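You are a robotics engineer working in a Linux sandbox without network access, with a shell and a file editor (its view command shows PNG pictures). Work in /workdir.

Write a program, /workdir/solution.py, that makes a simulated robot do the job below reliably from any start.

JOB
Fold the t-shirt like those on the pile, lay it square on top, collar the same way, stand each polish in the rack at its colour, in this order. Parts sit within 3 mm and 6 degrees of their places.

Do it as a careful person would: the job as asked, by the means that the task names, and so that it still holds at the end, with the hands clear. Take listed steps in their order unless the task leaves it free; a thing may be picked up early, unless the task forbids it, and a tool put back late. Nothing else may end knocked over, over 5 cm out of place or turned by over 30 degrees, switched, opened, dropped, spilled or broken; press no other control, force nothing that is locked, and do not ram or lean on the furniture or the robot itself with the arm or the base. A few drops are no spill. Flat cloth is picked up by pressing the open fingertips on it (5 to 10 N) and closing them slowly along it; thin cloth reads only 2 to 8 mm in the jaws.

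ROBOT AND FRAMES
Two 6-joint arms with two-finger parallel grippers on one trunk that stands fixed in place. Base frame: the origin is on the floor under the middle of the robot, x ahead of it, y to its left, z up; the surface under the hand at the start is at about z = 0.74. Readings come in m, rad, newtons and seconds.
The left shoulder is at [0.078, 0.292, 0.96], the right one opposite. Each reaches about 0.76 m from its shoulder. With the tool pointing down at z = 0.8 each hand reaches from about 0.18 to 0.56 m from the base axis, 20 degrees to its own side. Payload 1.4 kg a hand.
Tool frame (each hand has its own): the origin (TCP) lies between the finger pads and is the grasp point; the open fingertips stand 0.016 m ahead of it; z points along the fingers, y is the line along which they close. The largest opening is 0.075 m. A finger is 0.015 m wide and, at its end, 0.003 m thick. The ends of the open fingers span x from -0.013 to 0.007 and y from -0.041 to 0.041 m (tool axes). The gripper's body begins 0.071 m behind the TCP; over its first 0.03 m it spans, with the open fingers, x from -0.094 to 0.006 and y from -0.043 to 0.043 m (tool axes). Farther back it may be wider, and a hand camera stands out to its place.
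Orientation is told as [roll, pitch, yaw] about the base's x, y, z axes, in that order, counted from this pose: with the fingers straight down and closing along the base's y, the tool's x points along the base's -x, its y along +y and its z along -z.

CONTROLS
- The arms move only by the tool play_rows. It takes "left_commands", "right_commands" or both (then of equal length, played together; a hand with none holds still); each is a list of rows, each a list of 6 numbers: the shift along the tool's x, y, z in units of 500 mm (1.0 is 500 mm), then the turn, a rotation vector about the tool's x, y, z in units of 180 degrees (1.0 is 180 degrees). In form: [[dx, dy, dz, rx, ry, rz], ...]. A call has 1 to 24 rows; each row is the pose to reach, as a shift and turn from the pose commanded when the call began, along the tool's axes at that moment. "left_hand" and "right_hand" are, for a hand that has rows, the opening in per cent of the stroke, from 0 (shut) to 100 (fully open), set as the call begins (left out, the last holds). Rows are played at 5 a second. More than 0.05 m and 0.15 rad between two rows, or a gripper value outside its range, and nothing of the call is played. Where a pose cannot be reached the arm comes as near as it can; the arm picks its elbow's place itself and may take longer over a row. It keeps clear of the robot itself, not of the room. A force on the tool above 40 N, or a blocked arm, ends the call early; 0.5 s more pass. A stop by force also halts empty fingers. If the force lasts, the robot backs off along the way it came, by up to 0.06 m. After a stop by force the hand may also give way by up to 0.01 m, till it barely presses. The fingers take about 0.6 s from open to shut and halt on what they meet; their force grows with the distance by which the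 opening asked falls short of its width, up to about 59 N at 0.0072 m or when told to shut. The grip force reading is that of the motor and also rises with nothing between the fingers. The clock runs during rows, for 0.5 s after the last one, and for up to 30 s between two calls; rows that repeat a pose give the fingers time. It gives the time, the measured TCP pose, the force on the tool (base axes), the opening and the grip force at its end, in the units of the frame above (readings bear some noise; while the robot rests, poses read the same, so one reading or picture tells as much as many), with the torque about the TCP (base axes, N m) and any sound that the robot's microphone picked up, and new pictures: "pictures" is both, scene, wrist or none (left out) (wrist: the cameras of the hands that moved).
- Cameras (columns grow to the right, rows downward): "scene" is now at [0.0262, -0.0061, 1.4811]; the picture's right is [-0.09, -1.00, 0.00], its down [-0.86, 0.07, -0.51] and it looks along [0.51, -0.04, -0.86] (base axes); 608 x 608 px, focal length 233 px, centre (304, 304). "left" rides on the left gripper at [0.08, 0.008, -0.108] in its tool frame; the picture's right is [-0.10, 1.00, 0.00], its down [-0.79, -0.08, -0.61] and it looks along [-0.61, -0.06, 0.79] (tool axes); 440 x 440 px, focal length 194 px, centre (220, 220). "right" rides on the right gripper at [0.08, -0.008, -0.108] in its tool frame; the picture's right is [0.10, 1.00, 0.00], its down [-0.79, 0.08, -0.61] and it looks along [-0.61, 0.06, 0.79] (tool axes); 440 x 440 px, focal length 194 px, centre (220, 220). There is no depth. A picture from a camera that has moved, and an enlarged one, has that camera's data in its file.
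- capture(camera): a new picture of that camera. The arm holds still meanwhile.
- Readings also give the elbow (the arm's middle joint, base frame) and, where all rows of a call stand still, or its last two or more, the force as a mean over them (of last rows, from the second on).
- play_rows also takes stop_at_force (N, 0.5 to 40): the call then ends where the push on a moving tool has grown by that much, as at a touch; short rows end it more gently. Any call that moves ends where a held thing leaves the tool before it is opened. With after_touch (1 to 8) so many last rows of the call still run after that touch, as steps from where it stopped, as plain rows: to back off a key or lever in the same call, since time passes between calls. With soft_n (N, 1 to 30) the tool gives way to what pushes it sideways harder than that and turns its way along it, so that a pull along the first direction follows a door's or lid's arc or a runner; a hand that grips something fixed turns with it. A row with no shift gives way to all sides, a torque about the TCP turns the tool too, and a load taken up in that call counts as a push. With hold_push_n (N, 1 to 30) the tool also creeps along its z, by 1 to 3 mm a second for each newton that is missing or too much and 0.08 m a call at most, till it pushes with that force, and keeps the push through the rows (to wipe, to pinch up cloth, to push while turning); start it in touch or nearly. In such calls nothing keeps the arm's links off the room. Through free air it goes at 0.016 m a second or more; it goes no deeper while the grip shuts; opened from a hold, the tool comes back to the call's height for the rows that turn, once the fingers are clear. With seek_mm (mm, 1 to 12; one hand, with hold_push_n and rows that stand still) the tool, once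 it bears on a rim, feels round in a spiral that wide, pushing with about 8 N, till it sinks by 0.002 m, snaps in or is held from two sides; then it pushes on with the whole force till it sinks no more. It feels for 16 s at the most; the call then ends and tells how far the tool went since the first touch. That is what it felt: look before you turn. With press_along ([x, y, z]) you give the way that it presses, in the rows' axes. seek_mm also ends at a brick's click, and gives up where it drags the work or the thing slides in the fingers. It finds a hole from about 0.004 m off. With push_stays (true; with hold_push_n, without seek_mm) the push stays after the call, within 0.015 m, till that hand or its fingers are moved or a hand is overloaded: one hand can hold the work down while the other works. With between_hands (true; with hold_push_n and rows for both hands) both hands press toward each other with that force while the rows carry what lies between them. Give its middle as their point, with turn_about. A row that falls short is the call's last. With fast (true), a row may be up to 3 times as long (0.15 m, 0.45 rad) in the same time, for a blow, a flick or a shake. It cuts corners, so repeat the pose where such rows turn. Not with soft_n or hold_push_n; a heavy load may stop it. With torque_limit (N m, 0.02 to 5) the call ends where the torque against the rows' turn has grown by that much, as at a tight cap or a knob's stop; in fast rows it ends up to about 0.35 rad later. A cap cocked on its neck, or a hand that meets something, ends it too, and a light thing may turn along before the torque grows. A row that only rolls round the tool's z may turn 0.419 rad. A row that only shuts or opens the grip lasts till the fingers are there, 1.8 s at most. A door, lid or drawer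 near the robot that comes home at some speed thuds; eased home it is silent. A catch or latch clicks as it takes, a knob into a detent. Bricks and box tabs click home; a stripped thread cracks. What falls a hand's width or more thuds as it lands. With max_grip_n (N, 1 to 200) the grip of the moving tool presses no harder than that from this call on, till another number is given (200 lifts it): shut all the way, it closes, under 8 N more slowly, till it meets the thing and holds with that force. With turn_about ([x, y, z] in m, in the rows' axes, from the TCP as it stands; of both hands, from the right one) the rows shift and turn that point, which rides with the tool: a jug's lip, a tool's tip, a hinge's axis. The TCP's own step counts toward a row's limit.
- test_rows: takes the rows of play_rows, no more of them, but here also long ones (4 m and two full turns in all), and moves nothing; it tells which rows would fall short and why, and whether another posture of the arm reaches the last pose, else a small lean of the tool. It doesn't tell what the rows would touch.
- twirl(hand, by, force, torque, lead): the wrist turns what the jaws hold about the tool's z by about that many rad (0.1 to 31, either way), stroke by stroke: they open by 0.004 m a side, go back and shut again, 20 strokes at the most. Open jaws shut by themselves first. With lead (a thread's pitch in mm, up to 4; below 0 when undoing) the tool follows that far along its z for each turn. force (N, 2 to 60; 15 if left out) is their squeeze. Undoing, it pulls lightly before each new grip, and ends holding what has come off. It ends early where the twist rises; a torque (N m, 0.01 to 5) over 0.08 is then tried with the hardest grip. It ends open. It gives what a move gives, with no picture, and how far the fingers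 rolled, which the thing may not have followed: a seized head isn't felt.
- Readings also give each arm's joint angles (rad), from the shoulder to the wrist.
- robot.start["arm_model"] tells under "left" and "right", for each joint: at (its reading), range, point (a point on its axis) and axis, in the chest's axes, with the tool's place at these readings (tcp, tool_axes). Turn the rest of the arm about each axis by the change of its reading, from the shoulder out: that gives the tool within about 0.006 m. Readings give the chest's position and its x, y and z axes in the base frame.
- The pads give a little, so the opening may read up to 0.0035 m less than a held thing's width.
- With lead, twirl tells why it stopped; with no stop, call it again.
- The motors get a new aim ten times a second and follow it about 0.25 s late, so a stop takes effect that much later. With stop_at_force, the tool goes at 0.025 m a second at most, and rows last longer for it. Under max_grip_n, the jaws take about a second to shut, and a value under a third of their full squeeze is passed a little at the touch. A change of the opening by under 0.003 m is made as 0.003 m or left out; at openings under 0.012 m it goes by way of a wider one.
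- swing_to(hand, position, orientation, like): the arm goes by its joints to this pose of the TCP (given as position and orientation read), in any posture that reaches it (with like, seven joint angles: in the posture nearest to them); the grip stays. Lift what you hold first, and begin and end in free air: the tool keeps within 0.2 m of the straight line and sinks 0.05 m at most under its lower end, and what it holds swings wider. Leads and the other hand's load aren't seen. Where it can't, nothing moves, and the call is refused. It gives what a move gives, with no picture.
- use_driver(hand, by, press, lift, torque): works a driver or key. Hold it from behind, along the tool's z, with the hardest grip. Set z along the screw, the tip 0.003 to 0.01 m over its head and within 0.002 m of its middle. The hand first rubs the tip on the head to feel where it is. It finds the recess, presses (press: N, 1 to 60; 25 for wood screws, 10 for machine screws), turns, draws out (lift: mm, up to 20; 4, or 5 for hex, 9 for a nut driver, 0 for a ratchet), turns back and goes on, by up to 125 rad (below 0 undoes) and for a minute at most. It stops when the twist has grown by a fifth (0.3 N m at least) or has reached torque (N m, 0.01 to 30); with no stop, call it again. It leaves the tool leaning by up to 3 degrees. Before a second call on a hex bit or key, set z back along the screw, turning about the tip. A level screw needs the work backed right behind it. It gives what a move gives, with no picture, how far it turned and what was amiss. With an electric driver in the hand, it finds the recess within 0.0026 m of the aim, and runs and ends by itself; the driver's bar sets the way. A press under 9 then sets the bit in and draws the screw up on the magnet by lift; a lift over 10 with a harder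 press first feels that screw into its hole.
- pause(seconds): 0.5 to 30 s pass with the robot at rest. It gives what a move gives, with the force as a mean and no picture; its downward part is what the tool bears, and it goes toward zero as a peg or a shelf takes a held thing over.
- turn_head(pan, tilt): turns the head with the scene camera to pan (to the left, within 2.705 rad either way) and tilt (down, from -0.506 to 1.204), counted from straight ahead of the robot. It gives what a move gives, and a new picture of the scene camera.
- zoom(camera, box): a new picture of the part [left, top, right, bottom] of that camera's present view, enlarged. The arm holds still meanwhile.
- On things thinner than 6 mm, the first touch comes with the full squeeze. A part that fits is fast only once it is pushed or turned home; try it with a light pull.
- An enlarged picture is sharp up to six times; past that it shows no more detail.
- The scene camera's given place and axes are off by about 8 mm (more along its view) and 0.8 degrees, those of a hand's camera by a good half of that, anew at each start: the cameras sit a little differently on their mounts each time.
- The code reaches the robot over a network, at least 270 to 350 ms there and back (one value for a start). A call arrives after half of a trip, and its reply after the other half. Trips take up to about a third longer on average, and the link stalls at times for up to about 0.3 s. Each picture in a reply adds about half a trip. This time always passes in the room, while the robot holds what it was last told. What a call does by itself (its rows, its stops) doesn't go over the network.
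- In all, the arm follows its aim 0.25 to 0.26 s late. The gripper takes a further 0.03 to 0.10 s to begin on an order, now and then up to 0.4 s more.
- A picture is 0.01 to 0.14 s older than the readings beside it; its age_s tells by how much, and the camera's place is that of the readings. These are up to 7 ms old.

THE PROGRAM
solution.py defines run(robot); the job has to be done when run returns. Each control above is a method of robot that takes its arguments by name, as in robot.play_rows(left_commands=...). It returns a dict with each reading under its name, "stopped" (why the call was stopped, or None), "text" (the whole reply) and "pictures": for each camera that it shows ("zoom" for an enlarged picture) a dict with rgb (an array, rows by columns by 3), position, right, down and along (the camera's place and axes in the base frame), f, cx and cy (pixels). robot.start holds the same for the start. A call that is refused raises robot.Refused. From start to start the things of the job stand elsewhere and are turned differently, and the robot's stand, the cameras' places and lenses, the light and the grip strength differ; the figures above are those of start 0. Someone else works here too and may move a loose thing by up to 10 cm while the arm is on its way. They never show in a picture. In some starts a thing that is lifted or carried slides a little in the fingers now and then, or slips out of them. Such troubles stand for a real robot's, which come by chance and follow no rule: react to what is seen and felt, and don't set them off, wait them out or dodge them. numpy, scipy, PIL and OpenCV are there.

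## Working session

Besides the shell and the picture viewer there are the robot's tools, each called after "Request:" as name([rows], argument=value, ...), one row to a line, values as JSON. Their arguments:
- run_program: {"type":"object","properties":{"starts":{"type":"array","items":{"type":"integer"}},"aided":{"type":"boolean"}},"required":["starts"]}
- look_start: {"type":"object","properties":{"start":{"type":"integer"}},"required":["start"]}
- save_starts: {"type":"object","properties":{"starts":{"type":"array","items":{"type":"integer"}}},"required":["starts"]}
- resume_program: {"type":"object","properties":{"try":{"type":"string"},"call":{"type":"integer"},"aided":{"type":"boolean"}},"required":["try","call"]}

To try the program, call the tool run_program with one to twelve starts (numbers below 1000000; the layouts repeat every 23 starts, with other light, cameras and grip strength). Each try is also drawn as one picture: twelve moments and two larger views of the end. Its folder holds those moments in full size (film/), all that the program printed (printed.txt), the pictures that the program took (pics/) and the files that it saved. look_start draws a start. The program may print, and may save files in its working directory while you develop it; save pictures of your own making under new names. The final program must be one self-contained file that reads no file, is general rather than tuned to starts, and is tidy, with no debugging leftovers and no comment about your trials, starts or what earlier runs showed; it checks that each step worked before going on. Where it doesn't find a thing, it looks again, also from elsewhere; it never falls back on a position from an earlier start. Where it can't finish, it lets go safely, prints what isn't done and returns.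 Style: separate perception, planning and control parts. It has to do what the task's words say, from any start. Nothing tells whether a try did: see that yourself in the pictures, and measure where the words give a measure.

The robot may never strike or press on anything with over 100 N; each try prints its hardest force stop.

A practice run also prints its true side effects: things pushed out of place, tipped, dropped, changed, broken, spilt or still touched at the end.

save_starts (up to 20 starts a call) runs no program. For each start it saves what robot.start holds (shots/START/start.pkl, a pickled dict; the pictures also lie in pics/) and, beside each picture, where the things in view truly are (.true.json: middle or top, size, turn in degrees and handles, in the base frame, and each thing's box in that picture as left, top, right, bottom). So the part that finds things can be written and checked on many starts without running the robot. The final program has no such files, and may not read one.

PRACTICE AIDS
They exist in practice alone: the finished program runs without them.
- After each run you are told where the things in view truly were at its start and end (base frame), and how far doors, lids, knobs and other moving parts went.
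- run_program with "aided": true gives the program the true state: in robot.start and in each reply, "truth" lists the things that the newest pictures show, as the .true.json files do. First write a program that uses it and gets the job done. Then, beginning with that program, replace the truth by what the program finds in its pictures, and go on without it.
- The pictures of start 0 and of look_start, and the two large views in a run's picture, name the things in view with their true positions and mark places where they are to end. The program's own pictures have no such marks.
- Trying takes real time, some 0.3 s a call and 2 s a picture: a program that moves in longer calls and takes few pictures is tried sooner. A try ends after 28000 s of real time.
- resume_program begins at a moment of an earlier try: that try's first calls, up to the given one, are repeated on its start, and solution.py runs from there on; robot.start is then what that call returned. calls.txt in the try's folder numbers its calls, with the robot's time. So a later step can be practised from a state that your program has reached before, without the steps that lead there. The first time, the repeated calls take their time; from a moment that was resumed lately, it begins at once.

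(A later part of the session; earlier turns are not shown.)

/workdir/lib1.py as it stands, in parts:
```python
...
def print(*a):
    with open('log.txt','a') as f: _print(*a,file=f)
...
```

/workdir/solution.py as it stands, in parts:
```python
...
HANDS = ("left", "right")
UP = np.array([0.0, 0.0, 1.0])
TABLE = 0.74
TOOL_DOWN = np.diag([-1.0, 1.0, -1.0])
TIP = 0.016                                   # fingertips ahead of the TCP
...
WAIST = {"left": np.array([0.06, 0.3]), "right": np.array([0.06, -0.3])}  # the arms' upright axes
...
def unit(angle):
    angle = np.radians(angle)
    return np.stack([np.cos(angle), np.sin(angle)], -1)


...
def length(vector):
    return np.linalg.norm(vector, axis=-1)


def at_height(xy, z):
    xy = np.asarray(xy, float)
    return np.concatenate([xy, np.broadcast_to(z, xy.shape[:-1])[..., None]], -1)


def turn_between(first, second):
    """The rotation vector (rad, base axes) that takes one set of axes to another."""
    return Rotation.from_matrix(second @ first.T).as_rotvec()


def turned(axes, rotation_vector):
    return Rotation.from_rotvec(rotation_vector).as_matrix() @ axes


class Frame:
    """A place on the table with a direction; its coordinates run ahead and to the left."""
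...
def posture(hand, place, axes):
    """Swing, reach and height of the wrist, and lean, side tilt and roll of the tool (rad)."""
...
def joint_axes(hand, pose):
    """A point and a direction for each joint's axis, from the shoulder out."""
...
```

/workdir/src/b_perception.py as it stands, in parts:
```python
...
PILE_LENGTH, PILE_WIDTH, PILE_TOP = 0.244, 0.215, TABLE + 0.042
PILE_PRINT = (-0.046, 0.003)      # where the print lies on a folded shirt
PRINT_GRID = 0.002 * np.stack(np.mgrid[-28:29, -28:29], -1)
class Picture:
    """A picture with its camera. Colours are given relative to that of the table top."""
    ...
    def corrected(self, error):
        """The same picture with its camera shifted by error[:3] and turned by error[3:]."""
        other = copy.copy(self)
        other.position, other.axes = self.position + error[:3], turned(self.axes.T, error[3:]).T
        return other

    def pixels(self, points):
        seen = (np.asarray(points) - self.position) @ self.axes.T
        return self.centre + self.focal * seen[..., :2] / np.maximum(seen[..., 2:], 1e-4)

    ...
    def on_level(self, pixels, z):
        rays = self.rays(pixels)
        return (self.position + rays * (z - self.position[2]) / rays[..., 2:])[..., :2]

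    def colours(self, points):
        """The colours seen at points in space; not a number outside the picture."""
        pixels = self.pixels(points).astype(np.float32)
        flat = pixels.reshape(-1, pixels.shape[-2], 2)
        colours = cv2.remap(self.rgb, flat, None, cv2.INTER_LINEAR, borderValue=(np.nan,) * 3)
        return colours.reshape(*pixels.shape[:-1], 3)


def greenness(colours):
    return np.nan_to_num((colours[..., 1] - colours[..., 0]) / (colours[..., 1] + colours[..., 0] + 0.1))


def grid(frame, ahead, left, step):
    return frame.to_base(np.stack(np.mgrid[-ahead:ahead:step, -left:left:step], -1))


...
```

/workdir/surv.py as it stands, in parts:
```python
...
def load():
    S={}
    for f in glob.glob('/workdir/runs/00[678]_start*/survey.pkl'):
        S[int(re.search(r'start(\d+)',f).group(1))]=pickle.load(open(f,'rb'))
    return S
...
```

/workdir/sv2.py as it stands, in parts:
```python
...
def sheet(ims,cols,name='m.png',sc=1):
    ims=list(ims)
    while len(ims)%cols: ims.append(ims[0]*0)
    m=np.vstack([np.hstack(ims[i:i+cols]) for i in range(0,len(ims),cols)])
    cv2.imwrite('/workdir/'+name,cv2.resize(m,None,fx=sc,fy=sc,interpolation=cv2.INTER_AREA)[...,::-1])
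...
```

```bash
cd /workdir; sed -i 's/PILE_PRINT = (-0.046, 0.003) /PILE_PRINT = (-0.046, 0.004) /' src/b_perception.py; cat > t4.py <<'EOF'
import solution as S,numpy as np,sv2,time,pickle,cv2
from solution import *
half=[(0,0.182),(0.292,0.182),(0.283,0.222),(0.387,0.275),(0.472,0.1075),(0.5,0.058),(0.484,0)]
res=0.001
def texture(lay):
    d=sv2.S[lay][1]['pictures']['zoom']; p=Picture(sv2.pic(lay,1))
    pl=grid(Frame((0.5,-0.14),0),0.34,0.34,res); c=p.colours(at_height(pl,0.7435))
    tc=np.nanmedian(c[-30:].reshape(-1,3),0); return pl,c/tc
def feat(c): return np.clip((np.nan_to_num(c[...,0])-0.35)/0.35,0,1)
out={}
for s in (0,23,46,69,1,47):
    pl,tex=texture(s%23); m=ndimage.binary_fill_holes(ndimage.binary_opening(greenness(tex)>0.22,iterations=2)); lab,n=ndimage.label(m); m=lab==lab[340,340]
    F=np.where(ndimage.binary_dilation(m,iterations=3),feat(tex),1.0)
    D=pickle.load(open(f'runs/022_start{s}/wrist.pkl','rb')); ims=[]
    for k,(h,r) in enumerate(D[1:]):
        d=r['pictures'][h]; p=Picture(d); 
        c=p.colours(at_height(grid(Frame((0.5,-0.1),0),0.4,0.5,0.01),TABLE)).reshape(-1,3); c=c[np.isfinite(c[:,0])]; c=c[(c[:,0]>c[:,1]*0.95)&(c[:,0]>90)]
        p=Picture(d,np.median(c,0)); rgb=p.rgb
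        ok=ndimage.binary_erosion((greenness(rgb)>0.15)|(rgb[...,0]>0.5),iterations=2)
        ok&=ndimage.binary_dilation(greenness(rgb)>0.25,iterations=12)
        v,u=np.nonzero(ok); uv=np.c_[u,v][::2].astype(float); val=feat(rgb)[ok][::2]; e=np.zeros(6)
        for sg in (14,6,2.5,1.2):
            Fs=cv2.GaussianBlur(F.astype(np.float32),(0,0),sg)
            def rs(e,uv,val):
                xy=(p.corrected(e).on_level(uv,0.7435)-pl[0,0])/res
                return ndimage.map_coordinates(Fs,xy.T,order=1,mode='nearest')-val
            xy=(p.corrected(e).on_level(uv,0.7435)-pl[0,0])/res
            g=ndimage.maximum_filter(F,int(4*sg+5))-ndimage.minimum_filter(F,int(4*sg+5)); kk=ndimage.map_coordinates(g,xy.T,order=0)>0.5
            fit=optimize.least_squares(lambda e:np.r_[rs(e,uv[kk],val[kk]),e[:3]/0.1,e[3:]/0.3],e,loss='soft_l1',f_scale=0.3,x_scale=0.01,diff_step=None,max_nfev=15); e=fit.x
        q=p.corrected(e); R=Rotation.from_euler('xyz',r[h+'_orientation']).as_matrix()@TOOL_DOWN; tip=np.array(r[h+'_position'])+TIP*R[:,2]
        dt=q.position+turned(tip-p.position,e[3:])-tip; st=posture(h,tip,R); a=np.degrees(st[0]); Q=np.array([np.r_[unit(a),0],np.r_[unit(a+90),0],UP])
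        out[s,k]=(h,tip,R,p.position,p.axes,q.position,q.axes,r[h+'_joint angles'] if h+'_joint angles' in r else None)
        print(s,h[0],tip.round(2),np.degrees(st[3:]).round(),'cam',(1000*Q@e[:3]).round(1),'rot',np.degrees(Q@e[3:]).round(1),'tip',(1000*Q@dt).round(1),kk.sum(),round(np.sqrt(np.mean(fit.fun**2)),2))
        im=d['rgb'].copy(); cs=cv2.findContours((F<0.5).astype(np.uint8),cv2.RETR_LIST,cv2.CHAIN_APPROX_NONE)[0]
        P=np.concatenate(cs)[::4,0]; P=at_height(pl[P[:,1],P[:,0]],0.7435)
        for x,y in q.pixels(P):
            if 0<x<439 and 0<y<439: im[int(y+.5),int(x+.5)]=(255,0,0)
        ims.append(im)
    if s==0: sv2.sheet(ims,5,sc=0.8)
pickle.dump(out,open('wristfit.pkl','wb'))
EOF
python3 t4.py > t4.txt; head -60 t4.txt
```

```text
0 l [0.35 0.05 0.9 ] [ 0. -0. -4.] cam [-11.8 -20.2  -7.5] rot [ 0.  -5.6  0.7] tip [  0.1 -19.1   0.8] 1544 0.25
0 l [0.36 0.05 0.9 ] [30. -3. -5.] cam [ -7.4 -19.2   1.9] rot [ 0.  -5.2  0.3] tip [ -1.6 -18.4  13.9] 1422 0.19
0 l [ 0.45 -0.1   0.86] [45.  0.  0.] cam [ -4.  -15.9  -5.2] rot [ 0.1 -6.   0.2] tip [ -1.4 -15.5  10.2] 942 0.21
0 l [0.3  0.12 1.05] [15. -1. -3.] cam [-13.9 -20.3  -0.2] rot [-0.2 -5.8  0.6] tip [ -4.2 -19.3  11.2] 721 0.29
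0 l [0.42 0.04 0.82] [ 10. -23. -66.] cam [-7.6 -8.1  1.6] rot [-0.3 -5.2  0.5] tip [ 0.5 -8.1  6.1] 1157 0.08
0 l [ 0.33 -0.1   0.84] [15. -1. 51.] cam [ -0.7 -19.1   1.7] rot [-0.5 -4.5  0.7] tip [  6.7 -18.9   8.3] 2457 0.18
0 l [0.58 0.05 0.86] [ 22.  -0. -70.] cam [-16.1  -6.6  -2.1] rot [-1.  -5.8  0.6] tip [-4.7 -7.8  6.4] 2350 0.19
0 l [0.28 0.15 0.88] [10. -0. -1.] cam [-11.4  -9.   -4.6] rot [-1.3 -5.4  0.5] tip [ -1.4 -10.4   5.7] 375 0.26
0 l [ 0.5  -0.12  0.84] [42. -1. -1.] cam [ -4.8 -14.3  -0.1] rot [-0.5 -4.9  0.5] tip [ -1.8 -13.4  12.4] 1549 0.16
0 l [0.36 0.05 0.9 ] [-0.  0. -4.] cam [-11.1 -19.8  -7.1] rot [ 0.1 -5.5  0.7] tip [  0.6 -18.4   0.9] 1565 0.25
0 r [ 0.35 -0.2   0.9 ] [-0.  0.  1.] cam [ 1.7 -3.5  3.3] rot [1.1 1.6 1.9] tip [-2.1  1.4  1.5] 1880 0.11
0 r [ 0.4 -0.2  0.9] [29.  2.  3.] cam [-1.8  1.5  1.6] rot [-0.8  1.7  2.2] tip [-4.6  5.4 -2.4] 1079 0.15
0 r [ 0.49 -0.2   0.85] [40.  2.  2.] cam [-0.6 -5.4 -3.5] rot [-0.6  1.   2.8] tip [-2.3  1.  -6.2] 1510 0.17
0 r [ 0.3  -0.25  1.05] [15.  3.  8.] cam [-1.4 -4.1  2.8] rot [0.7 1.5 2.3] tip [-5.1  1.2  0.4] 634 0.09
0 r [ 0.38 -0.2   0.82] [10. 17. 59.] cam [ 2.1 -3.6 -2.5] rot [1.2 1.6 1.9] tip [-4.  -0.1 -1.5] 1366 0.13
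0 r [ 0.45 -0.    0.86] [  5.   0. -82.] cam [ 6.8 -5.6 -3.6] rot [-0.7  2.6  2.2] tip [ 4.1 -6.  -4. ] 2059 0.13
0 r [ 0.6  -0.28  0.86] [15. -2. 83.] cam [ 4.6 -4.9 -8.3] rot [1.2 2.7 2.1] tip [-4.  -1.2 -8.1] 3015 0.16
0 r [ 0.28 -0.33  0.88] [ 5. -0. 41.] cam [1.3 1.3 5.2] rot [0.8 2.3 2.1] tip [-5.8  5.3  3.5] 690 0.16
0 r [ 0.55 -0.1   0.84] [30. -0. -0.] cam [ 2.5 -5.1 -0.3] rot [-0.6  2.1  2.2] tip [-0.4 -0.9 -5.1] 4843 0.19
0 r [ 0.36 -0.2   0.9 ] [-0. -0.  2.] cam [ 1.8 -2.6  3.3] rot [1.  1.5 2.1] tip [-2.1  2.6  1.4] 1877 0.11
23 l [0.36 0.05 0.9 ] [ 0. -0. -5.] cam [ -6.2 -14.2  -3.4] rot [-0.1 -4.5  0.3] tip [  3.3 -14.    3.2] 1318 0.14
23 l [0.36 0.05 0.9 ] [30. -3. -5.] cam [ -4.1 -12.2   5.5] rot [-0.4 -4.2 -0.2] tip [  0.5 -13.   15.4] 1319 0.12
23 l [ 0.45 -0.1   0.86] [45.  1.  0.] cam [ -4.5 -13.3   0.6] rot [ 0.3 -4.9 -0.2] tip [ -2.3 -13.7  12.9] 755 0.14
23 l [0.3  0.12 1.05] [14. -1. -3.] cam [ -9.5 -20.4  -2.5] rot [ 0.3 -5.3  0.3] tip [ -0.5 -19.3   7.8] 467 0.15
23 l [0.42 0.04 0.82] [  9. -23. -66.] cam [-4.2 -8.9  3.5] rot [ 0.6 -5.2  0.1] tip [ 3.2 -8.   6.2] 1401 0.07
23 l [ 0.33 -0.1   0.84] [15. -1. 51.] cam [ -4.2 -16.4  -1. ] rot [-0.4 -4.6  0.1] tip [  3.9 -16.9   5.9] 2313 0.12
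23 l [0.58 0.05 0.86] [ 22.  -0. -70.] cam [-10.7  -6.6   1.2] rot [-0.3 -5.4  0.1] tip [-0.7 -7.1  8.3] 2158 0.1
23 l [0.28 0.15 0.88] [10. -0. -1.] cam [-7.6 -8.6  5.2] rot [-0.6 -4.1  0.3] tip [-0.  -9.1 12.9] 257 0.17
23 l [ 0.5  -0.12  0.84] [42. -1. -1.] cam [ -4.  -11.6   0.3] rot [ 0.2 -4.5  0.2] tip [ -1.3 -11.   11.6] 1511 0.14
23 l [0.36 0.05 0.9 ] [-1.  0. -5.] cam [ -6.9 -14.2  -4.3] rot [-0.  -4.5  0.2] tip [  2.9 -13.9   2.3] 1349 0.14
23 r [ 0.36 -0.2   0.9 ] [-0.  0.  2.] cam [ 2.7 -9.6 13.3] rot [0.1 2.3 2.1] tip [-2.9 -6.6 10.3] 1494 0.1
23 r [ 0.4 -0.2  0.9] [30.  2.  4.] cam [-5.2 -7.4  7.7] rot [-1.4  2.1  1.8] tip [-8.5 -5.1  2.4] 757 0.13
23 r [ 0.5  -0.2   0.85] [40.  2.  2.] cam [ -5.7 -12.    3.7] rot [-1.6  1.8  2.3] tip [-7.9 -7.8 -1.2] 1473 0.14
23 r [ 0.3  -0.25  1.05] [15.  3.  9.] cam [-3.5 -7.7 11.1] rot [-0.5  1.9  2.1] tip [-8.  -4.7  7.4] 481 0.1
23 r [ 0.38 -0.2   0.82] [11. 17. 59.] cam [  5.  -10.3   4.9] rot [0.2 1.  1.5] tip [ 0.6 -8.6  4.5] 1200 0.12
23 r [0.45 0.   0.86] [  5.   0. -82.] cam [-2.6 -5.5  4.8] rot [-0.4  3.4  2.4] tip [-6.7 -5.2  3.7] 2234 0.14
23 r [ 0.6  -0.28  0.86] [15. -2. 83.] cam [10.9 -4.4  2.7] rot [0.3 2.4 2.1] tip [ 3.  -2.7  1.8] 2620 0.13
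23 r [ 0.28 -0.33  0.88] [ 5. -0. 40.] cam [ 2.2 -3.7  6.2] rot [0.  1.3 2.3] tip [-2.9 -1.1  4.8] 448 0.11
23 r [ 0.55 -0.1   0.84] [30. -0. -0.] cam [ -2.7 -12.9   7.1] rot [-1.5  2.5  1.9] tip [ -6.1 -10.4   1.1] 4088 0.17
23 r [ 0.36 -0.2   0.9 ] [-0. -0.  1.] cam [  1.9 -10.5  12.3] rot [0.3 2.2 2.2] tip [-3.3 -6.9  9.4] 1484 0.1
46 l [0.36 0.05 0.9 ] [ 0. -0. -4.] cam [ -6.6 -13.5  -4.7] rot [-0.5 -5.2  0.8] tip [  4.6 -13.3   3.1] 1538 0.21
46 l [0.36 0.05 0.9 ] [30. -3. -5.] cam [ -3.7 -13.3   6.5] rot [-0.4 -4.7  0. ] tip [  1.6 -13.7  17.6] 1457 0.17
46 l [ 0.45 -0.09  0.86] [45.  0.  1.] cam [-3.9 -8.4  3.3] rot [-0.8 -5.2 -0.5] tip [-1.6 -9.9 16.4] 979 0.17
46 l [0.3  0.12 1.05] [14. -1. -3.] cam [ -9.5 -14.6   0.9] rot [-0.6 -5.6  0.5] tip [ -0.  -14.7  12.1] 804 0.22
46 l [0.42 0.04 0.82] [  9. -23. -66.] cam [ 1.  -8.   4.1] rot [-0.4 -4.5 -0.1] tip [ 7.2 -8.7  8.3] 1225 0.08
46 l [ 0.33 -0.1   0.84] [15. -1. 51.] cam [ -5.5 -12.   -0.1] rot [-0.8 -5.2  0.5] tip [  3.4 -12.8   7.4] 2332 0.14
46 l [0.58 0.05 0.86] [ 22.  -0. -70.] cam [-9.8 -8.   1.8] rot [-1.1 -5.3  0.5] tip [ 0.5 -9.5  9.9] 2426 0.16
46 l [0.29 0.15 0.88] [10. -0. -1.] cam [-7.7 -7.9  1.9] rot [-0.8 -5.1  0.6] tip [ 1.6 -8.2 11.4] 441 0.25
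46 l [ 0.5  -0.11  0.84] [41. -1. -1.] cam [-3.4 -8.3  2.9] rot [-0.8 -4.8  0. ] tip [-0.4 -8.7 15.1] 1644 0.15
46 l [0.36 0.05 0.9 ] [-0.  0. -5.] cam [ -5.7 -13.4  -4.2] rot [-0.5 -5.   0.7] tip [  5.2 -13.4   3.3] 1526 0.21
46 r [ 0.36 -0.2   0.9 ] [-0.  0.  1.] cam [-0.1 -8.2  7.9] rot [0.9 0.9 1.6] tip [-2.3 -4.1  6.9] 2053 0.11
46 r [ 0.4 -0.2  0.9] [30.  2.  3.] cam [-5.3 -5.3  3.9] rot [-0.5  1.   1.8] tip [-7.  -1.8  1.5] 1195 0.17
46 r [ 0.5  -0.2   0.85] [40.  1.  2.] cam [ -3.8 -10.8  -1.3] rot [-0.4  0.6  2.3] tip [-4.9 -5.5 -2.9] 1756 0.17
46 r [ 0.3  -0.25  1.05] [15.  3.  9.] cam [-4.2 -7.4  6.9] rot [0.5 0.8 1.8] tip [-6.6 -3.1  5.7] 827 0.13
46 r [ 0.38 -0.2   0.82] [10. 17. 59.] cam [  4.8 -10.3  -0.2] rot [1.9 1.4 1.3] tip [ 0.2 -6.2  2.2] 1451 0.13
46 r [0.45 0.   0.86] [  5.   1. -82.] cam [ 0.6 -2.5 -0.2] rot [-1.6  2.5  1.7] tip [-2.4 -5.1  0.8] 2253 0.16
46 r [ 0.6  -0.28  0.86] [15. -2. 83.] cam [ 9.  -7.9 -3. ] rot [1.9 2.6 1.8] tip [ 1.1 -2.9 -1.8] 3065 0.16
46 r [ 0.28 -0.33  0.88] [ 5. -0. 40.] cam [ 1.5 -4.9  7. ] rot [1.3 1.4 1.8] tip [-3.3 -0.2  6.7] 636 0.19
46 r [ 0.55 -0.1   0.84] [30. -0. -0.] cam [ -1.8 -11.9   2.5] rot [-0.3  1.4  1.8] tip [-3.7 -8.1 -0.7] 4314 0.17
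46 r [ 0.36 -0.2   0.9 ] [-0.  0.  1.] cam [-0.5 -7.5  8.1] rot [0.7 0.9 1.7] tip [-2.7 -3.6  7. ] 2018 0.11
```

View /workdir/m.png

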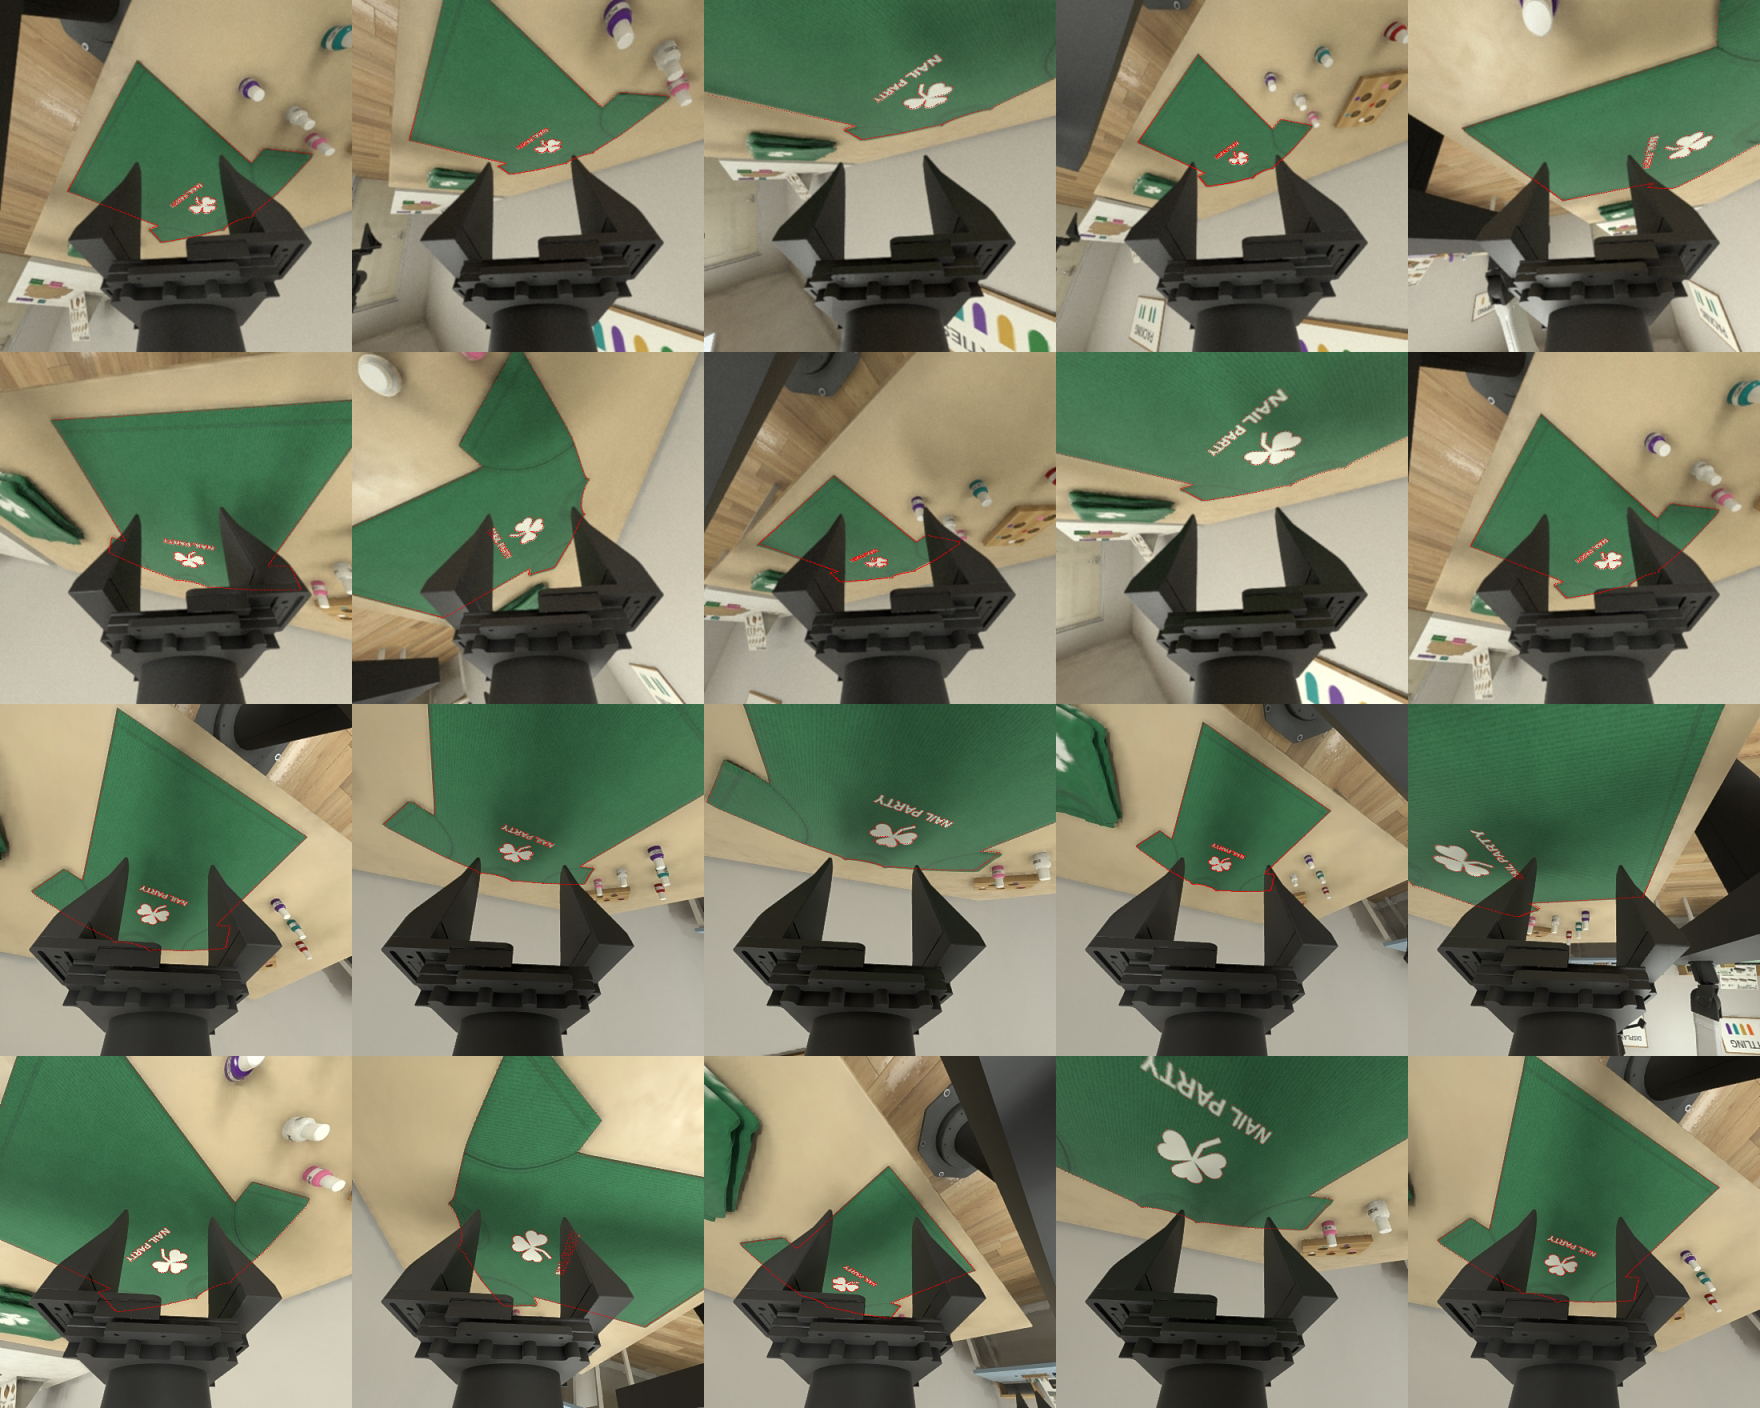

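```bash
cd /workdir; sed -n '81,120p' t4.txt | awk 'NR%10==1||NR%10==3||NR%10==5'; cat > t5.py <<'EOF'
import numpy as np,pickle,sys
from solution import *
W=pickle.load(open('wristfit.pkl','rb')); starts=sorted({k[0] for k in W})
def twist(h,tip,R,cam):
    """columns: effect of small joint turns on (camera position, rotation)"""
    A=joint_axes(h,(tip,R)); return np.array([np.r_[np.cross(a,cam-o),a] for o,a in A]).T,A
def rigid(o,Q,cam): return np.array([np.r_[q,0,0,0] for q in Q.T]+[np.r_[np.cross(q,cam-o),q] for q in Q.T]).T
def model(h,feats,sj=0.004,verbose=True):
    rows=[];ys=[]
    for (s,k),(hh,tip,R,p0,A0,p1,A1,q) in W.items():
        if hh!=h: continue
        J,A=twist(h,tip,R,p0); com=tip-0.13*R[:,2]-0.03*R[:,0]; C=[J]
        if 'base' in feats: C.append(rigid(at_height(WAIST[h],0.9),np.eye(3),p0)[:,:5])
        if 'tool' in feats: C.append(rigid(tip,R,p0)[:,:5])
        if 'sag' in feats:
            M=[(0.8,com),(0.5,A[3][0]),(0.8,(A[2][0]+A[3][0])/2),(1.4,(A[1][0]+A[2][0])/2)]
            tau=[sum(m*np.cross(c-A[j][0],-9.8*UP)@A[j][1] for m,c in M[:n]) for j,n in ((1,4),(2,3),(3,1),(4,1))]
            C.append(J[:,1:5]*np.array(tau)*[0.1,0.1,0.5,0.5])
        if 'links' in feats:
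            C.append(np.array([np.r_[(A[i+1][0]-A[i][0])/length(A[i+1][0]-A[i][0]),0,0,0] for i in (1,2,3)]+[np.r_[A[1][1],0,0,0]]).T*0.3)
        C=np.hstack(C); P=np.zeros((6,12*len(starts))); i=starts.index(s)
        P[:,12*i:12*i+6]=J; P[:,12*i+6:12*i+12]=rigid(p0,R,p0)
        rows.append(np.hstack([C,P])); ys.append(np.r_[p1-p0,turn_between(A0.T,A1.T)])
    n=C.shape[1]; w=1/np.array([0.0015]*3+[0.005]*3)
    pri=np.r_[np.full(n,0.05),np.tile([sj]*6+[0.003]*3+[0.005]*3,len(starts))]
    X=np.vstack([r*w[:,None] for r in rows]); y=np.concatenate([v*w for v in ys]); wt=np.ones(len(y))
    for it in range(6):
        x=np.linalg.lstsq(np.vstack([X*wt[:,None],np.diag(1/pri)]),np.r_[y*wt,0*pri],rcond=None)[0]; r=y-X@x; wt=1/np.sqrt(1+(r/2)**2)
    r=(r.reshape(-1,6)/w)
    print(h,feats,'rms mm',(1000*r[:,:3].std(0)).round(1),'deg',np.degrees(r[:,3:].std(0)).round(2)); print('   joints',np.degrees(x[:6]).round(1),'rest',(1000*x[6:n]).round(1))
    if verbose:
        for i,s in enumerate(starts): v=x[n+12*i:n+12*i+12]; print('   ',s,np.degrees(v[:6]).round(1),(1000*v[6:9]).round(1),np.degrees(v[9:]).round(1))
        print((1000*r[:,:3]).reshape(6,10,3).mean(0).round(1).T)
for h in HANDS:
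    for f in ((),('base',),('sag',),('base','sag'),('base','tool'),('base','sag','links'),('base','sag','links','tool')): model(h,f,0.008,f==('base','sag','links'))
EOF
python3 t5.py
```

```text
1 l [0.36 0.05 0.9 ] [ 0. -0. -5.] cam [ 2.1 -2.  -1.1] rot [ 2.5 -2.4 -4.1] tip [ 6.1 -2.5  1.6] 1501 0.2
1 l [ 0.45 -0.1   0.86] [45.  0.  1.] cam [6.7 3.2 5.7] rot [ 4.3 -1.1 -1.6] tip [7.1 1.5 7.9] 2032 0.17
1 l [0.42 0.04 0.82] [ 10. -23. -66.] cam [17.6 -6.4  7.1] rot [ 3.8 -2.8 -4.1] tip [13.2 -3.6  1.2] 1234 0.08
1 r [ 0.36 -0.2   0.9 ] [-0.  0.  1.] cam [-4.8  0.2  5. ] rot [ 1.  -0.2 -1.5] tip [-4.1  0.4  5.5] 1751 0.11
1 r [ 0.5  -0.2   0.85] [40.  2.  2.] cam [-6.8  1.   0.3] rot [ 1.3 -0.3 -0.4] tip [-6.5  1.1  1.4] 2414 0.15
1 r [ 0.38 -0.2   0.82] [10. 17. 59.] cam [-5.6 -9.7 -2.2] rot [ 2.   0.5 -0.8] tip [-4.9 -7.3  1.1] 784 0.18
47 l [0.36 0.05 0.9 ] [ 1. -0. -5.] cam [5.9 2.1 5.2] rot [ 2.6 -1.7 -4.6] tip [8.3 1.2 6.9] 1500 0.12
47 l [ 0.45 -0.1   0.86] [45.  1.  1.] cam [3.3 4.6 6.3] rot [ 4.8 -1.3 -1.5] tip [3.9 3.5 9.2] 1926 0.16
47 l [0.42 0.04 0.82] [ 10. -23. -66.] cam [17.7 -3.9  9.9] rot [ 3.8 -3.1 -4. ] tip [13.9 -1.   4.2] 1491 0.09
47 r [ 0.36 -0.2   0.9 ] [-0.  0.  2.] cam [-4.8 -3.8  1.1] rot [ 0.1 -0.3 -1.9] tip [-3.9 -6.3  1.5] 2146 0.12
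47 r [ 0.5  -0.2   0.85] [40.  2.  2.] cam [-2.6 -4.3 -3.5] rot [ 0.9 -0.5 -1.3] tip [-1.9 -6.7 -2.1] 2870 0.15
47 r [ 0.38 -0.2   0.82] [10. 17. 59.] cam [  3.1 -10.4  -7.7] rot [ 2.2  0.4 -1.4] tip [ 5.1 -8.3 -4. ] 787 0.18
left () rms mm [4.1 7.1 5.8] deg [0.67 0.45 0.24]
   joints [-1.  -1.8  2.1 -4.2  0.8  0.1] rest []
left ('base',) rms mm [3.7 6.3 3.7] deg [0.61 0.43 0.28]
   joints [ 0.4  0.8 -2.8 -2.2 -0.1  1.3] rest [-25.2   2.6  -3.3  14.2  -4.8]
left ('sag',) rms mm [3.9 7.1 4.8] deg [0.6  0.55 0.24]
   joints [-1.  -3.3  1.9 -3.9  0.8  0.1] rest [28.2  5.1 13.4 47.6]
left ('base', 'sag') rms mm [3.6 6.3 3.5] deg [0.59 0.43 0.28]
   joints [ 0.4 -0.4 -2.4 -2.4 -0.1  1.3] rest [-24.3   2.1  -2.6  16.1  -1.1  13.1   2.1   7.7  36.6]
left ('base', 'tool') rms mm [3.7 6.4 3.7] deg [0.61 0.43 0.27]
   joints [ 0.5  0.6 -3.  -2.  -0.1  1.3] rest [-26.4   1.6  -6.2  15.7  -2.5  -1.5   3.3  -4.6   0.6  -1.3]
left ('base', 'sag', 'links') rms mm [3.3 6.3 3.3] deg [0.59 0.44 0.27]
   joints [ 0.4  0.4 -2.5 -2.2 -0.1  1.2] rest [-20.8   6.5  -9.3  14.3  -3.1   6.2 -17.5   5.3  36.8  13.1  -8.2 -17.4 -15.9]
    0 [ 0.2 -0.5  0.4 -0.8 -0.9 -1.2] [ 3.8 -5.5  1.7] [-0.2 -0.3 -0.3]
    1 [-0.2  0.3 -0.2  1.3  1.7  2. ] [-8.9  4.1  3.6] [0.  0.4 0.7]
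    23 [ 0.  -0.1  0.1 -0.6 -0.7 -0.9] [ 1.8 -1.3 -0.8] [-0.1  0.  -0.3]
    46 [ 0.1 -0.3  0.1 -0.7 -1.  -1.1] [ 0.6  0.8 -0.7] [ 0.2 -0.2 -0.4]
    47 [-0.2  0.9 -0.6  1.4  1.9  2.2] [-9.8  6.4 -1.8] [0.  0.5 0.7]
    69 [ 0.1 -0.3  0.2 -0.7 -0.9 -1.1] [7.8 2.8 1. ] [-0.  -0.2 -0.5]
[[-0.7  0.1  1.6 -0.5  3.   0.1  2.5 -1.6  2.5 -0. ]
 [-0.  -0.6  1.4 -1.6 -0.8 -0.   0.2 10.1  0.3 -0.1]
 [ 1.8  0.3 -2.4  0.6 -0.5  1.1 -1.3  2.1  0.5  2.3]]
left ('base', 'sag', 'links', 'tool') rms mm [3.4 6.2 3.3] deg [0.59 0.45 0.28]
   joints [ 0.4  0.5 -2.4 -2.3 -0.2  1.2] rest [-23.3   4.   -8.6  14.   -3.9  -0.4   1.9   2.   -0.4   1.4   6.3 -22.    6.4  44.6  12.3  -7.  -22.4  -5.1]
right () rms mm [3.2 2.1 2.4] deg [0.41 0.31 0.24]
   joints [-0.6  1.4 -1.9  2.4  0.8 -1.4] rest []
right ('base',) rms mm [2.5 2.  2.6] deg [0.42 0.33 0.24]
   joints [-0.8  2.1 -1.1  2.2  0.9 -1.6] rest [  5.1   2.9  -1.9   5.4 -24.3]
right ('sag',) rms mm [3.1 2.1 2.4] deg [0.42 0.32 0.24]
   joints [-0.6  1.  -1.3  2.3  0.8 -1.4] rest [  7.2 -23.9   2.8  49.6]
right ('base', 'sag') rms mm [2.1 1.8 2.6] deg [0.43 0.35 0.24]
   joints [-0.7  0.6  0.8  2.   0.8 -1.5] rest [  8.    3.6  -2.4   7.  -22.7  19.1 -45.2   2.6  28.6]
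right ('base', 'tool') rms mm [2.4 2.  2.6] deg [0.37 0.29 0.27]
   joints [-0.8  1.  -1.2  2.6  0.9 -1.5] rest [  5.    2.5  -3.2  -1.   -4.4   2.   -0.2  -6.    3.1 -18. ]
right ('base', 'sag', 'links') rms mm [1.8 1.8 2.6] deg [0.42 0.32 0.24]
   joints [-0.7  0.6 -0.2  1.9  0.8 -1.5] rest [  4.7  -0.8  -7.5   4.6 -19.4  10.9   6.7  -4.7  14.7  18.1   7.1  -7.3   7.6]
    0 [ 0.   0.4 -0.1  0.2  0.1 -0.8] [0.5 3.3 0. ] [-0.2 -0.5 -0.4]
    1 [-0.1 -0.6  0.4 -0.8  0.2  1.5] [ 5.1  3.9 -2.6] [-0.1 -0.5  0.5]
    23 [ 0.   0.  -0.   0.6 -0.1 -1. ] [-0.  -2.6 -6.1] [ 0.5 -0.1 -0.3]
    46 [-0.   0.3 -0.2  0.2  0.  -0.6] [ 3.2 -1.6 -3.4] [-0.2 -0.9 -0.2]
    47 [-0.  -0.4  0.2 -0.7 -0.1  1.8] [ 6.1 -2.1  1.3] [ 0.4 -0.8  0.7]
    69 [ 0.   0.3 -0.3  0.5 -0.  -1. ] [ 0.8  0.8 -2.4] [ 0.2 -0.2 -0.4]
[[-0.6 -1.3 -0.1  0.6  1.8  0.5 -0.8  0.7 -0.1 -0.8]
 [-0.7  2.5 -1.2 -1.2 -2.4  0.5  1.   2.1  0.1 -0.5]
 [-0.1  1.  -0.5  0.5 -2.3 -0.1 -0.8  2.4  1.9 -0.5]]
right ('base', 'sag', 'links', 'tool') rms mm [1.7 1.6 2.4] deg [0.37 0.29 0.27]
   joints [-0.8  0.5 -0.7  2.3  0.8 -1.7] rest [  2.8   0.5  -7.7   1.   -3.9   0.2  -0.6 -16.4   3.  -18.    2.3   8.1  -2.4 -33.8  21.8   2.9  37.7   8.7]
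```

```bash
cd /workdir; cat > t6.py <<'EOF'
import numpy as np,pickle,sys
from solution import *
W=pickle.load(open('wristfit.pkl','rb')); starts=[0,23,46,69,1,47]
def rigid(o,Q,cam): return np.array([np.r_[q,0,0,0] for q in Q.T]+[np.r_[np.cross(q,cam-o),q] for q in Q.T]).T
def model(h,s,feats):
    rows=[];ys=[];prev=None
    for k in range(20):
        hh,tip,R,p0,A0,p1,A1,q=W[s,k]
        if hh!=h: continue
        A=joint_axes(h,(tip,R)); J=np.array([np.r_[np.cross(a,p0-o),a] for o,a in A]).T; com=tip-0.13*R[:,2]-0.03*R[:,0]; C=[J,rigid(p0,R,p0)]; pri=[0.02,0.02,0.02,0.05,0.05,0.05]+[0.003]*3+[0.005]*3
        q=np.array(q)[[0,1,3,4,5,6]]
        if 'base' in feats: C.append(rigid(at_height(WAIST[h],0.9),np.eye(3),p0)[:,:5]); pri+=[0.01]*3+[0.02]*2
        if 'xyz' in feats: C.append(rigid(tip,np.eye(3),p0)[:,:3]); pri+=[0.02]*3
        if 'tool' in feats: C.append(rigid(tip,R,p0)[:,:5]); pri+=[0.02]*3+[0.05]*2
        if 'sag' in feats:
            M=[(0.8,com),(0.5,A[3][0]),(0.8,(A[2][0]+A[3][0])/2),(1.4,(A[1][0]+A[2][0])/2)]
            tau=[sum(m*np.cross(c-A[j][0],-9.8*UP)@A[j][1] for m,c in M[:n]) for j,n in ((1,4),(2,3),(3,1),(4,1))]
            C.append(J[:,1:5]*np.array(tau)); pri+=[0.003,0.003,0.02,0.02]
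        if 'lash' in feats:
            C.append(J*np.sign(q-prev) if prev is not None else J*0); pri+=[0.004]*6
        if 'gain' in feats: C.append(J*(q-[0,0.5,1.3,1.0,1.57,0])); pri+=[0.02]*6
        prev=q
        if (s%23,h,k)==(1,'left',7): continue
        rows.append(np.hstack(C)); ys.append(np.r_[p1-p0,turn_between(A0.T,A1.T)])
    w=1/np.array([0.0012]*3+[0.004]*3); pri=np.array(pri)
    X=np.vstack([r*w[:,None] for r in rows]); y=np.concatenate([v*w for v in ys]); wt=np.ones(len(y))
    for it in range(6):
        x=np.linalg.lstsq(np.vstack([X*wt[:,None],np.diag(1/pri)]),np.r_[y*wt,0*pri],rcond=None)[0]; r=y-X@x; wt=1/np.sqrt(1+(r/3)**2)
    return x,r.reshape(-1,6)/w
for f in ((),('xyz',),('base',),('tool',),('sag',),('lash',),('gain',),('xyz','sag'),('base','sag'),('base','lash'),('base','sag','lash')):
    print(f,end=' ')
    for h in HANDS:
        for ss in (starts[:4],starts[4:]):
            r=np.vstack([model(h,s,f)[1] for s in ss]); print(' | %.1f %.2f'%(1000*r[:,:3].std(),np.degrees(r[:,3:].std())),end='')
    print()
for f in [('base','sag')]:
  for h in HANDS:
    for s in starts:
        x,r=model(h,s,f); print(h,s,np.degrees(x[:6]).round(1),(1000*x[6:9]).round(),(1000*x[12:]).round(1))
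print(W[0,0][-1],W[0,1][-1],W[0,4][-1])
EOF
python3 t6.py
```

```text
()  | 6.7 0.50 | 2.9 0.30 | 2.5 0.28 | 2.6 0.37
('xyz',)  | 4.9 0.46 | 1.8 0.32 | 1.9 0.27 | 2.5 0.37
('base',)  | 4.8 0.46 | 1.7 0.30 | 1.9 0.25 | 2.5 0.36
('tool',)  | 6.7 0.49 | 2.9 0.29 | 2.6 0.25 | 2.5 0.37
('sag',)  | 6.5 0.49 | 2.6 0.24 | 2.5 0.27 | 2.5 0.37
('lash',)  | 6.1 0.50 | 2.3 0.24 | 2.4 0.28 | 2.4 0.38
('gain',)  | 6.2 0.50 | 2.6 0.22 | 2.2 0.30 | 2.4 0.34
('xyz', 'sag')  | 4.8 0.46 | 1.4 0.27 | 1.7 0.26 | 2.3 0.38
('base', 'sag')  | 4.7 0.45 | 1.3 0.27 | 1.6 0.25 | 2.3 0.37
('base', 'lash')  | 4.6 0.45 | 1.6 0.22 | 1.7 0.24 | 2.3 0.37
('base', 'sag', 'lash')  | 4.5 0.44 | 1.3 0.21 | 1.5 0.24 | 2.2 0.38
left 0 [ 0.3 -0.1 -1.5 -3.6 -1.4 -0.7] [ 2. -4. -3.] [-23.    4.7  -5.    2.2 -19.    2.1  -1.5   0.7   5.5]
left 23 [ 0.3  0.5 -1.  -5.  -1.1 -0. ] [ 1.  0. -4.] [-24.9   3.8   5.4  10.7  -9.1   1.6  -0.   -8.3  13.9]
left 46 [ 0.3  0.1 -1.3 -3.9 -1.5 -0.5] [-1.  3. -4.] [-24.4   4.5  -1.3  10.5 -13.6   1.6  -1.9  -0.5   7.3]
left 69 [ 0.5  0.6 -1.2 -4.3 -1.1 -0.2] [ 6.  6. -1.] [-27.4   3.3   1.5   2.4 -14.2   1.7  -1.9   1.3   6.1]
left 1 [ 0.1 -1.3 -1.  -0.1  1.9  4. ] [1. 2. 2.] [ -7.8  -9.6  -4.6   3.2 -13.5   2.5  -1.7  19.3  15. ]
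left 47 [-0.  -0.2 -0.9 -0.9  2.5  4.5] [ 0.  5. -4.] [-9.9 -9.3  0.8  1.8 -8.3  1.8 -0.9  4.7 15.9]
right 0 [-0.7  0.5  0.   2.5  0.8 -2.6] [ 2.  4. -1.] [  9.2   3.4  -2.    4.  -13.2   1.5  -1.4  -2.2  11.5]
right 23 [-0.7 -0.6  0.8  2.4  0.8 -2.8] [ 3. -2. -7.] [ 12.7   4.3  -0.9   1.6 -17.4   2.1   0.1   0.8   8.7]
right 46 [-0.6  0.6  0.1  2.5  0.9 -2.1] [ 5. -1. -4.] [ 10.3   2.2  -1.2   2.3 -19.5   1.8  -1.6   0.4  19.1]
right 69 [-0.7  0.4  0.2  2.7  0.9 -2.8] [ 3.  2. -2.] [ 11.4   3.4  -1.9   3.3 -22.5   1.9  -1.5   3.2  16.7]
right 1 [-0.6 -0.5  0.2  0.6  0.4  0.7] [ 5.  1. -5.] [  3.1   2.8  -0.3   7.9   1.4   1.4  -0.3  -4.5 -15. ]
right 47 [-0.5  0.1 -1.1  1.9  0.6  1.2] [ 5. -5. -3.] [ 0.1  0.2 -6.1 -1.1  2.8  1.4 -3.4 -3.7  7.4]
[0.719, 0.651, 0.0, 1.201, 1.288, 1.567, -0.075] [0.689, 0.157, 0.0, 1.96, 0.506, 1.524, -0.086] [0.552, 0.654, 0.0, 1.52, 0.798, 1.171, -1.154]
```

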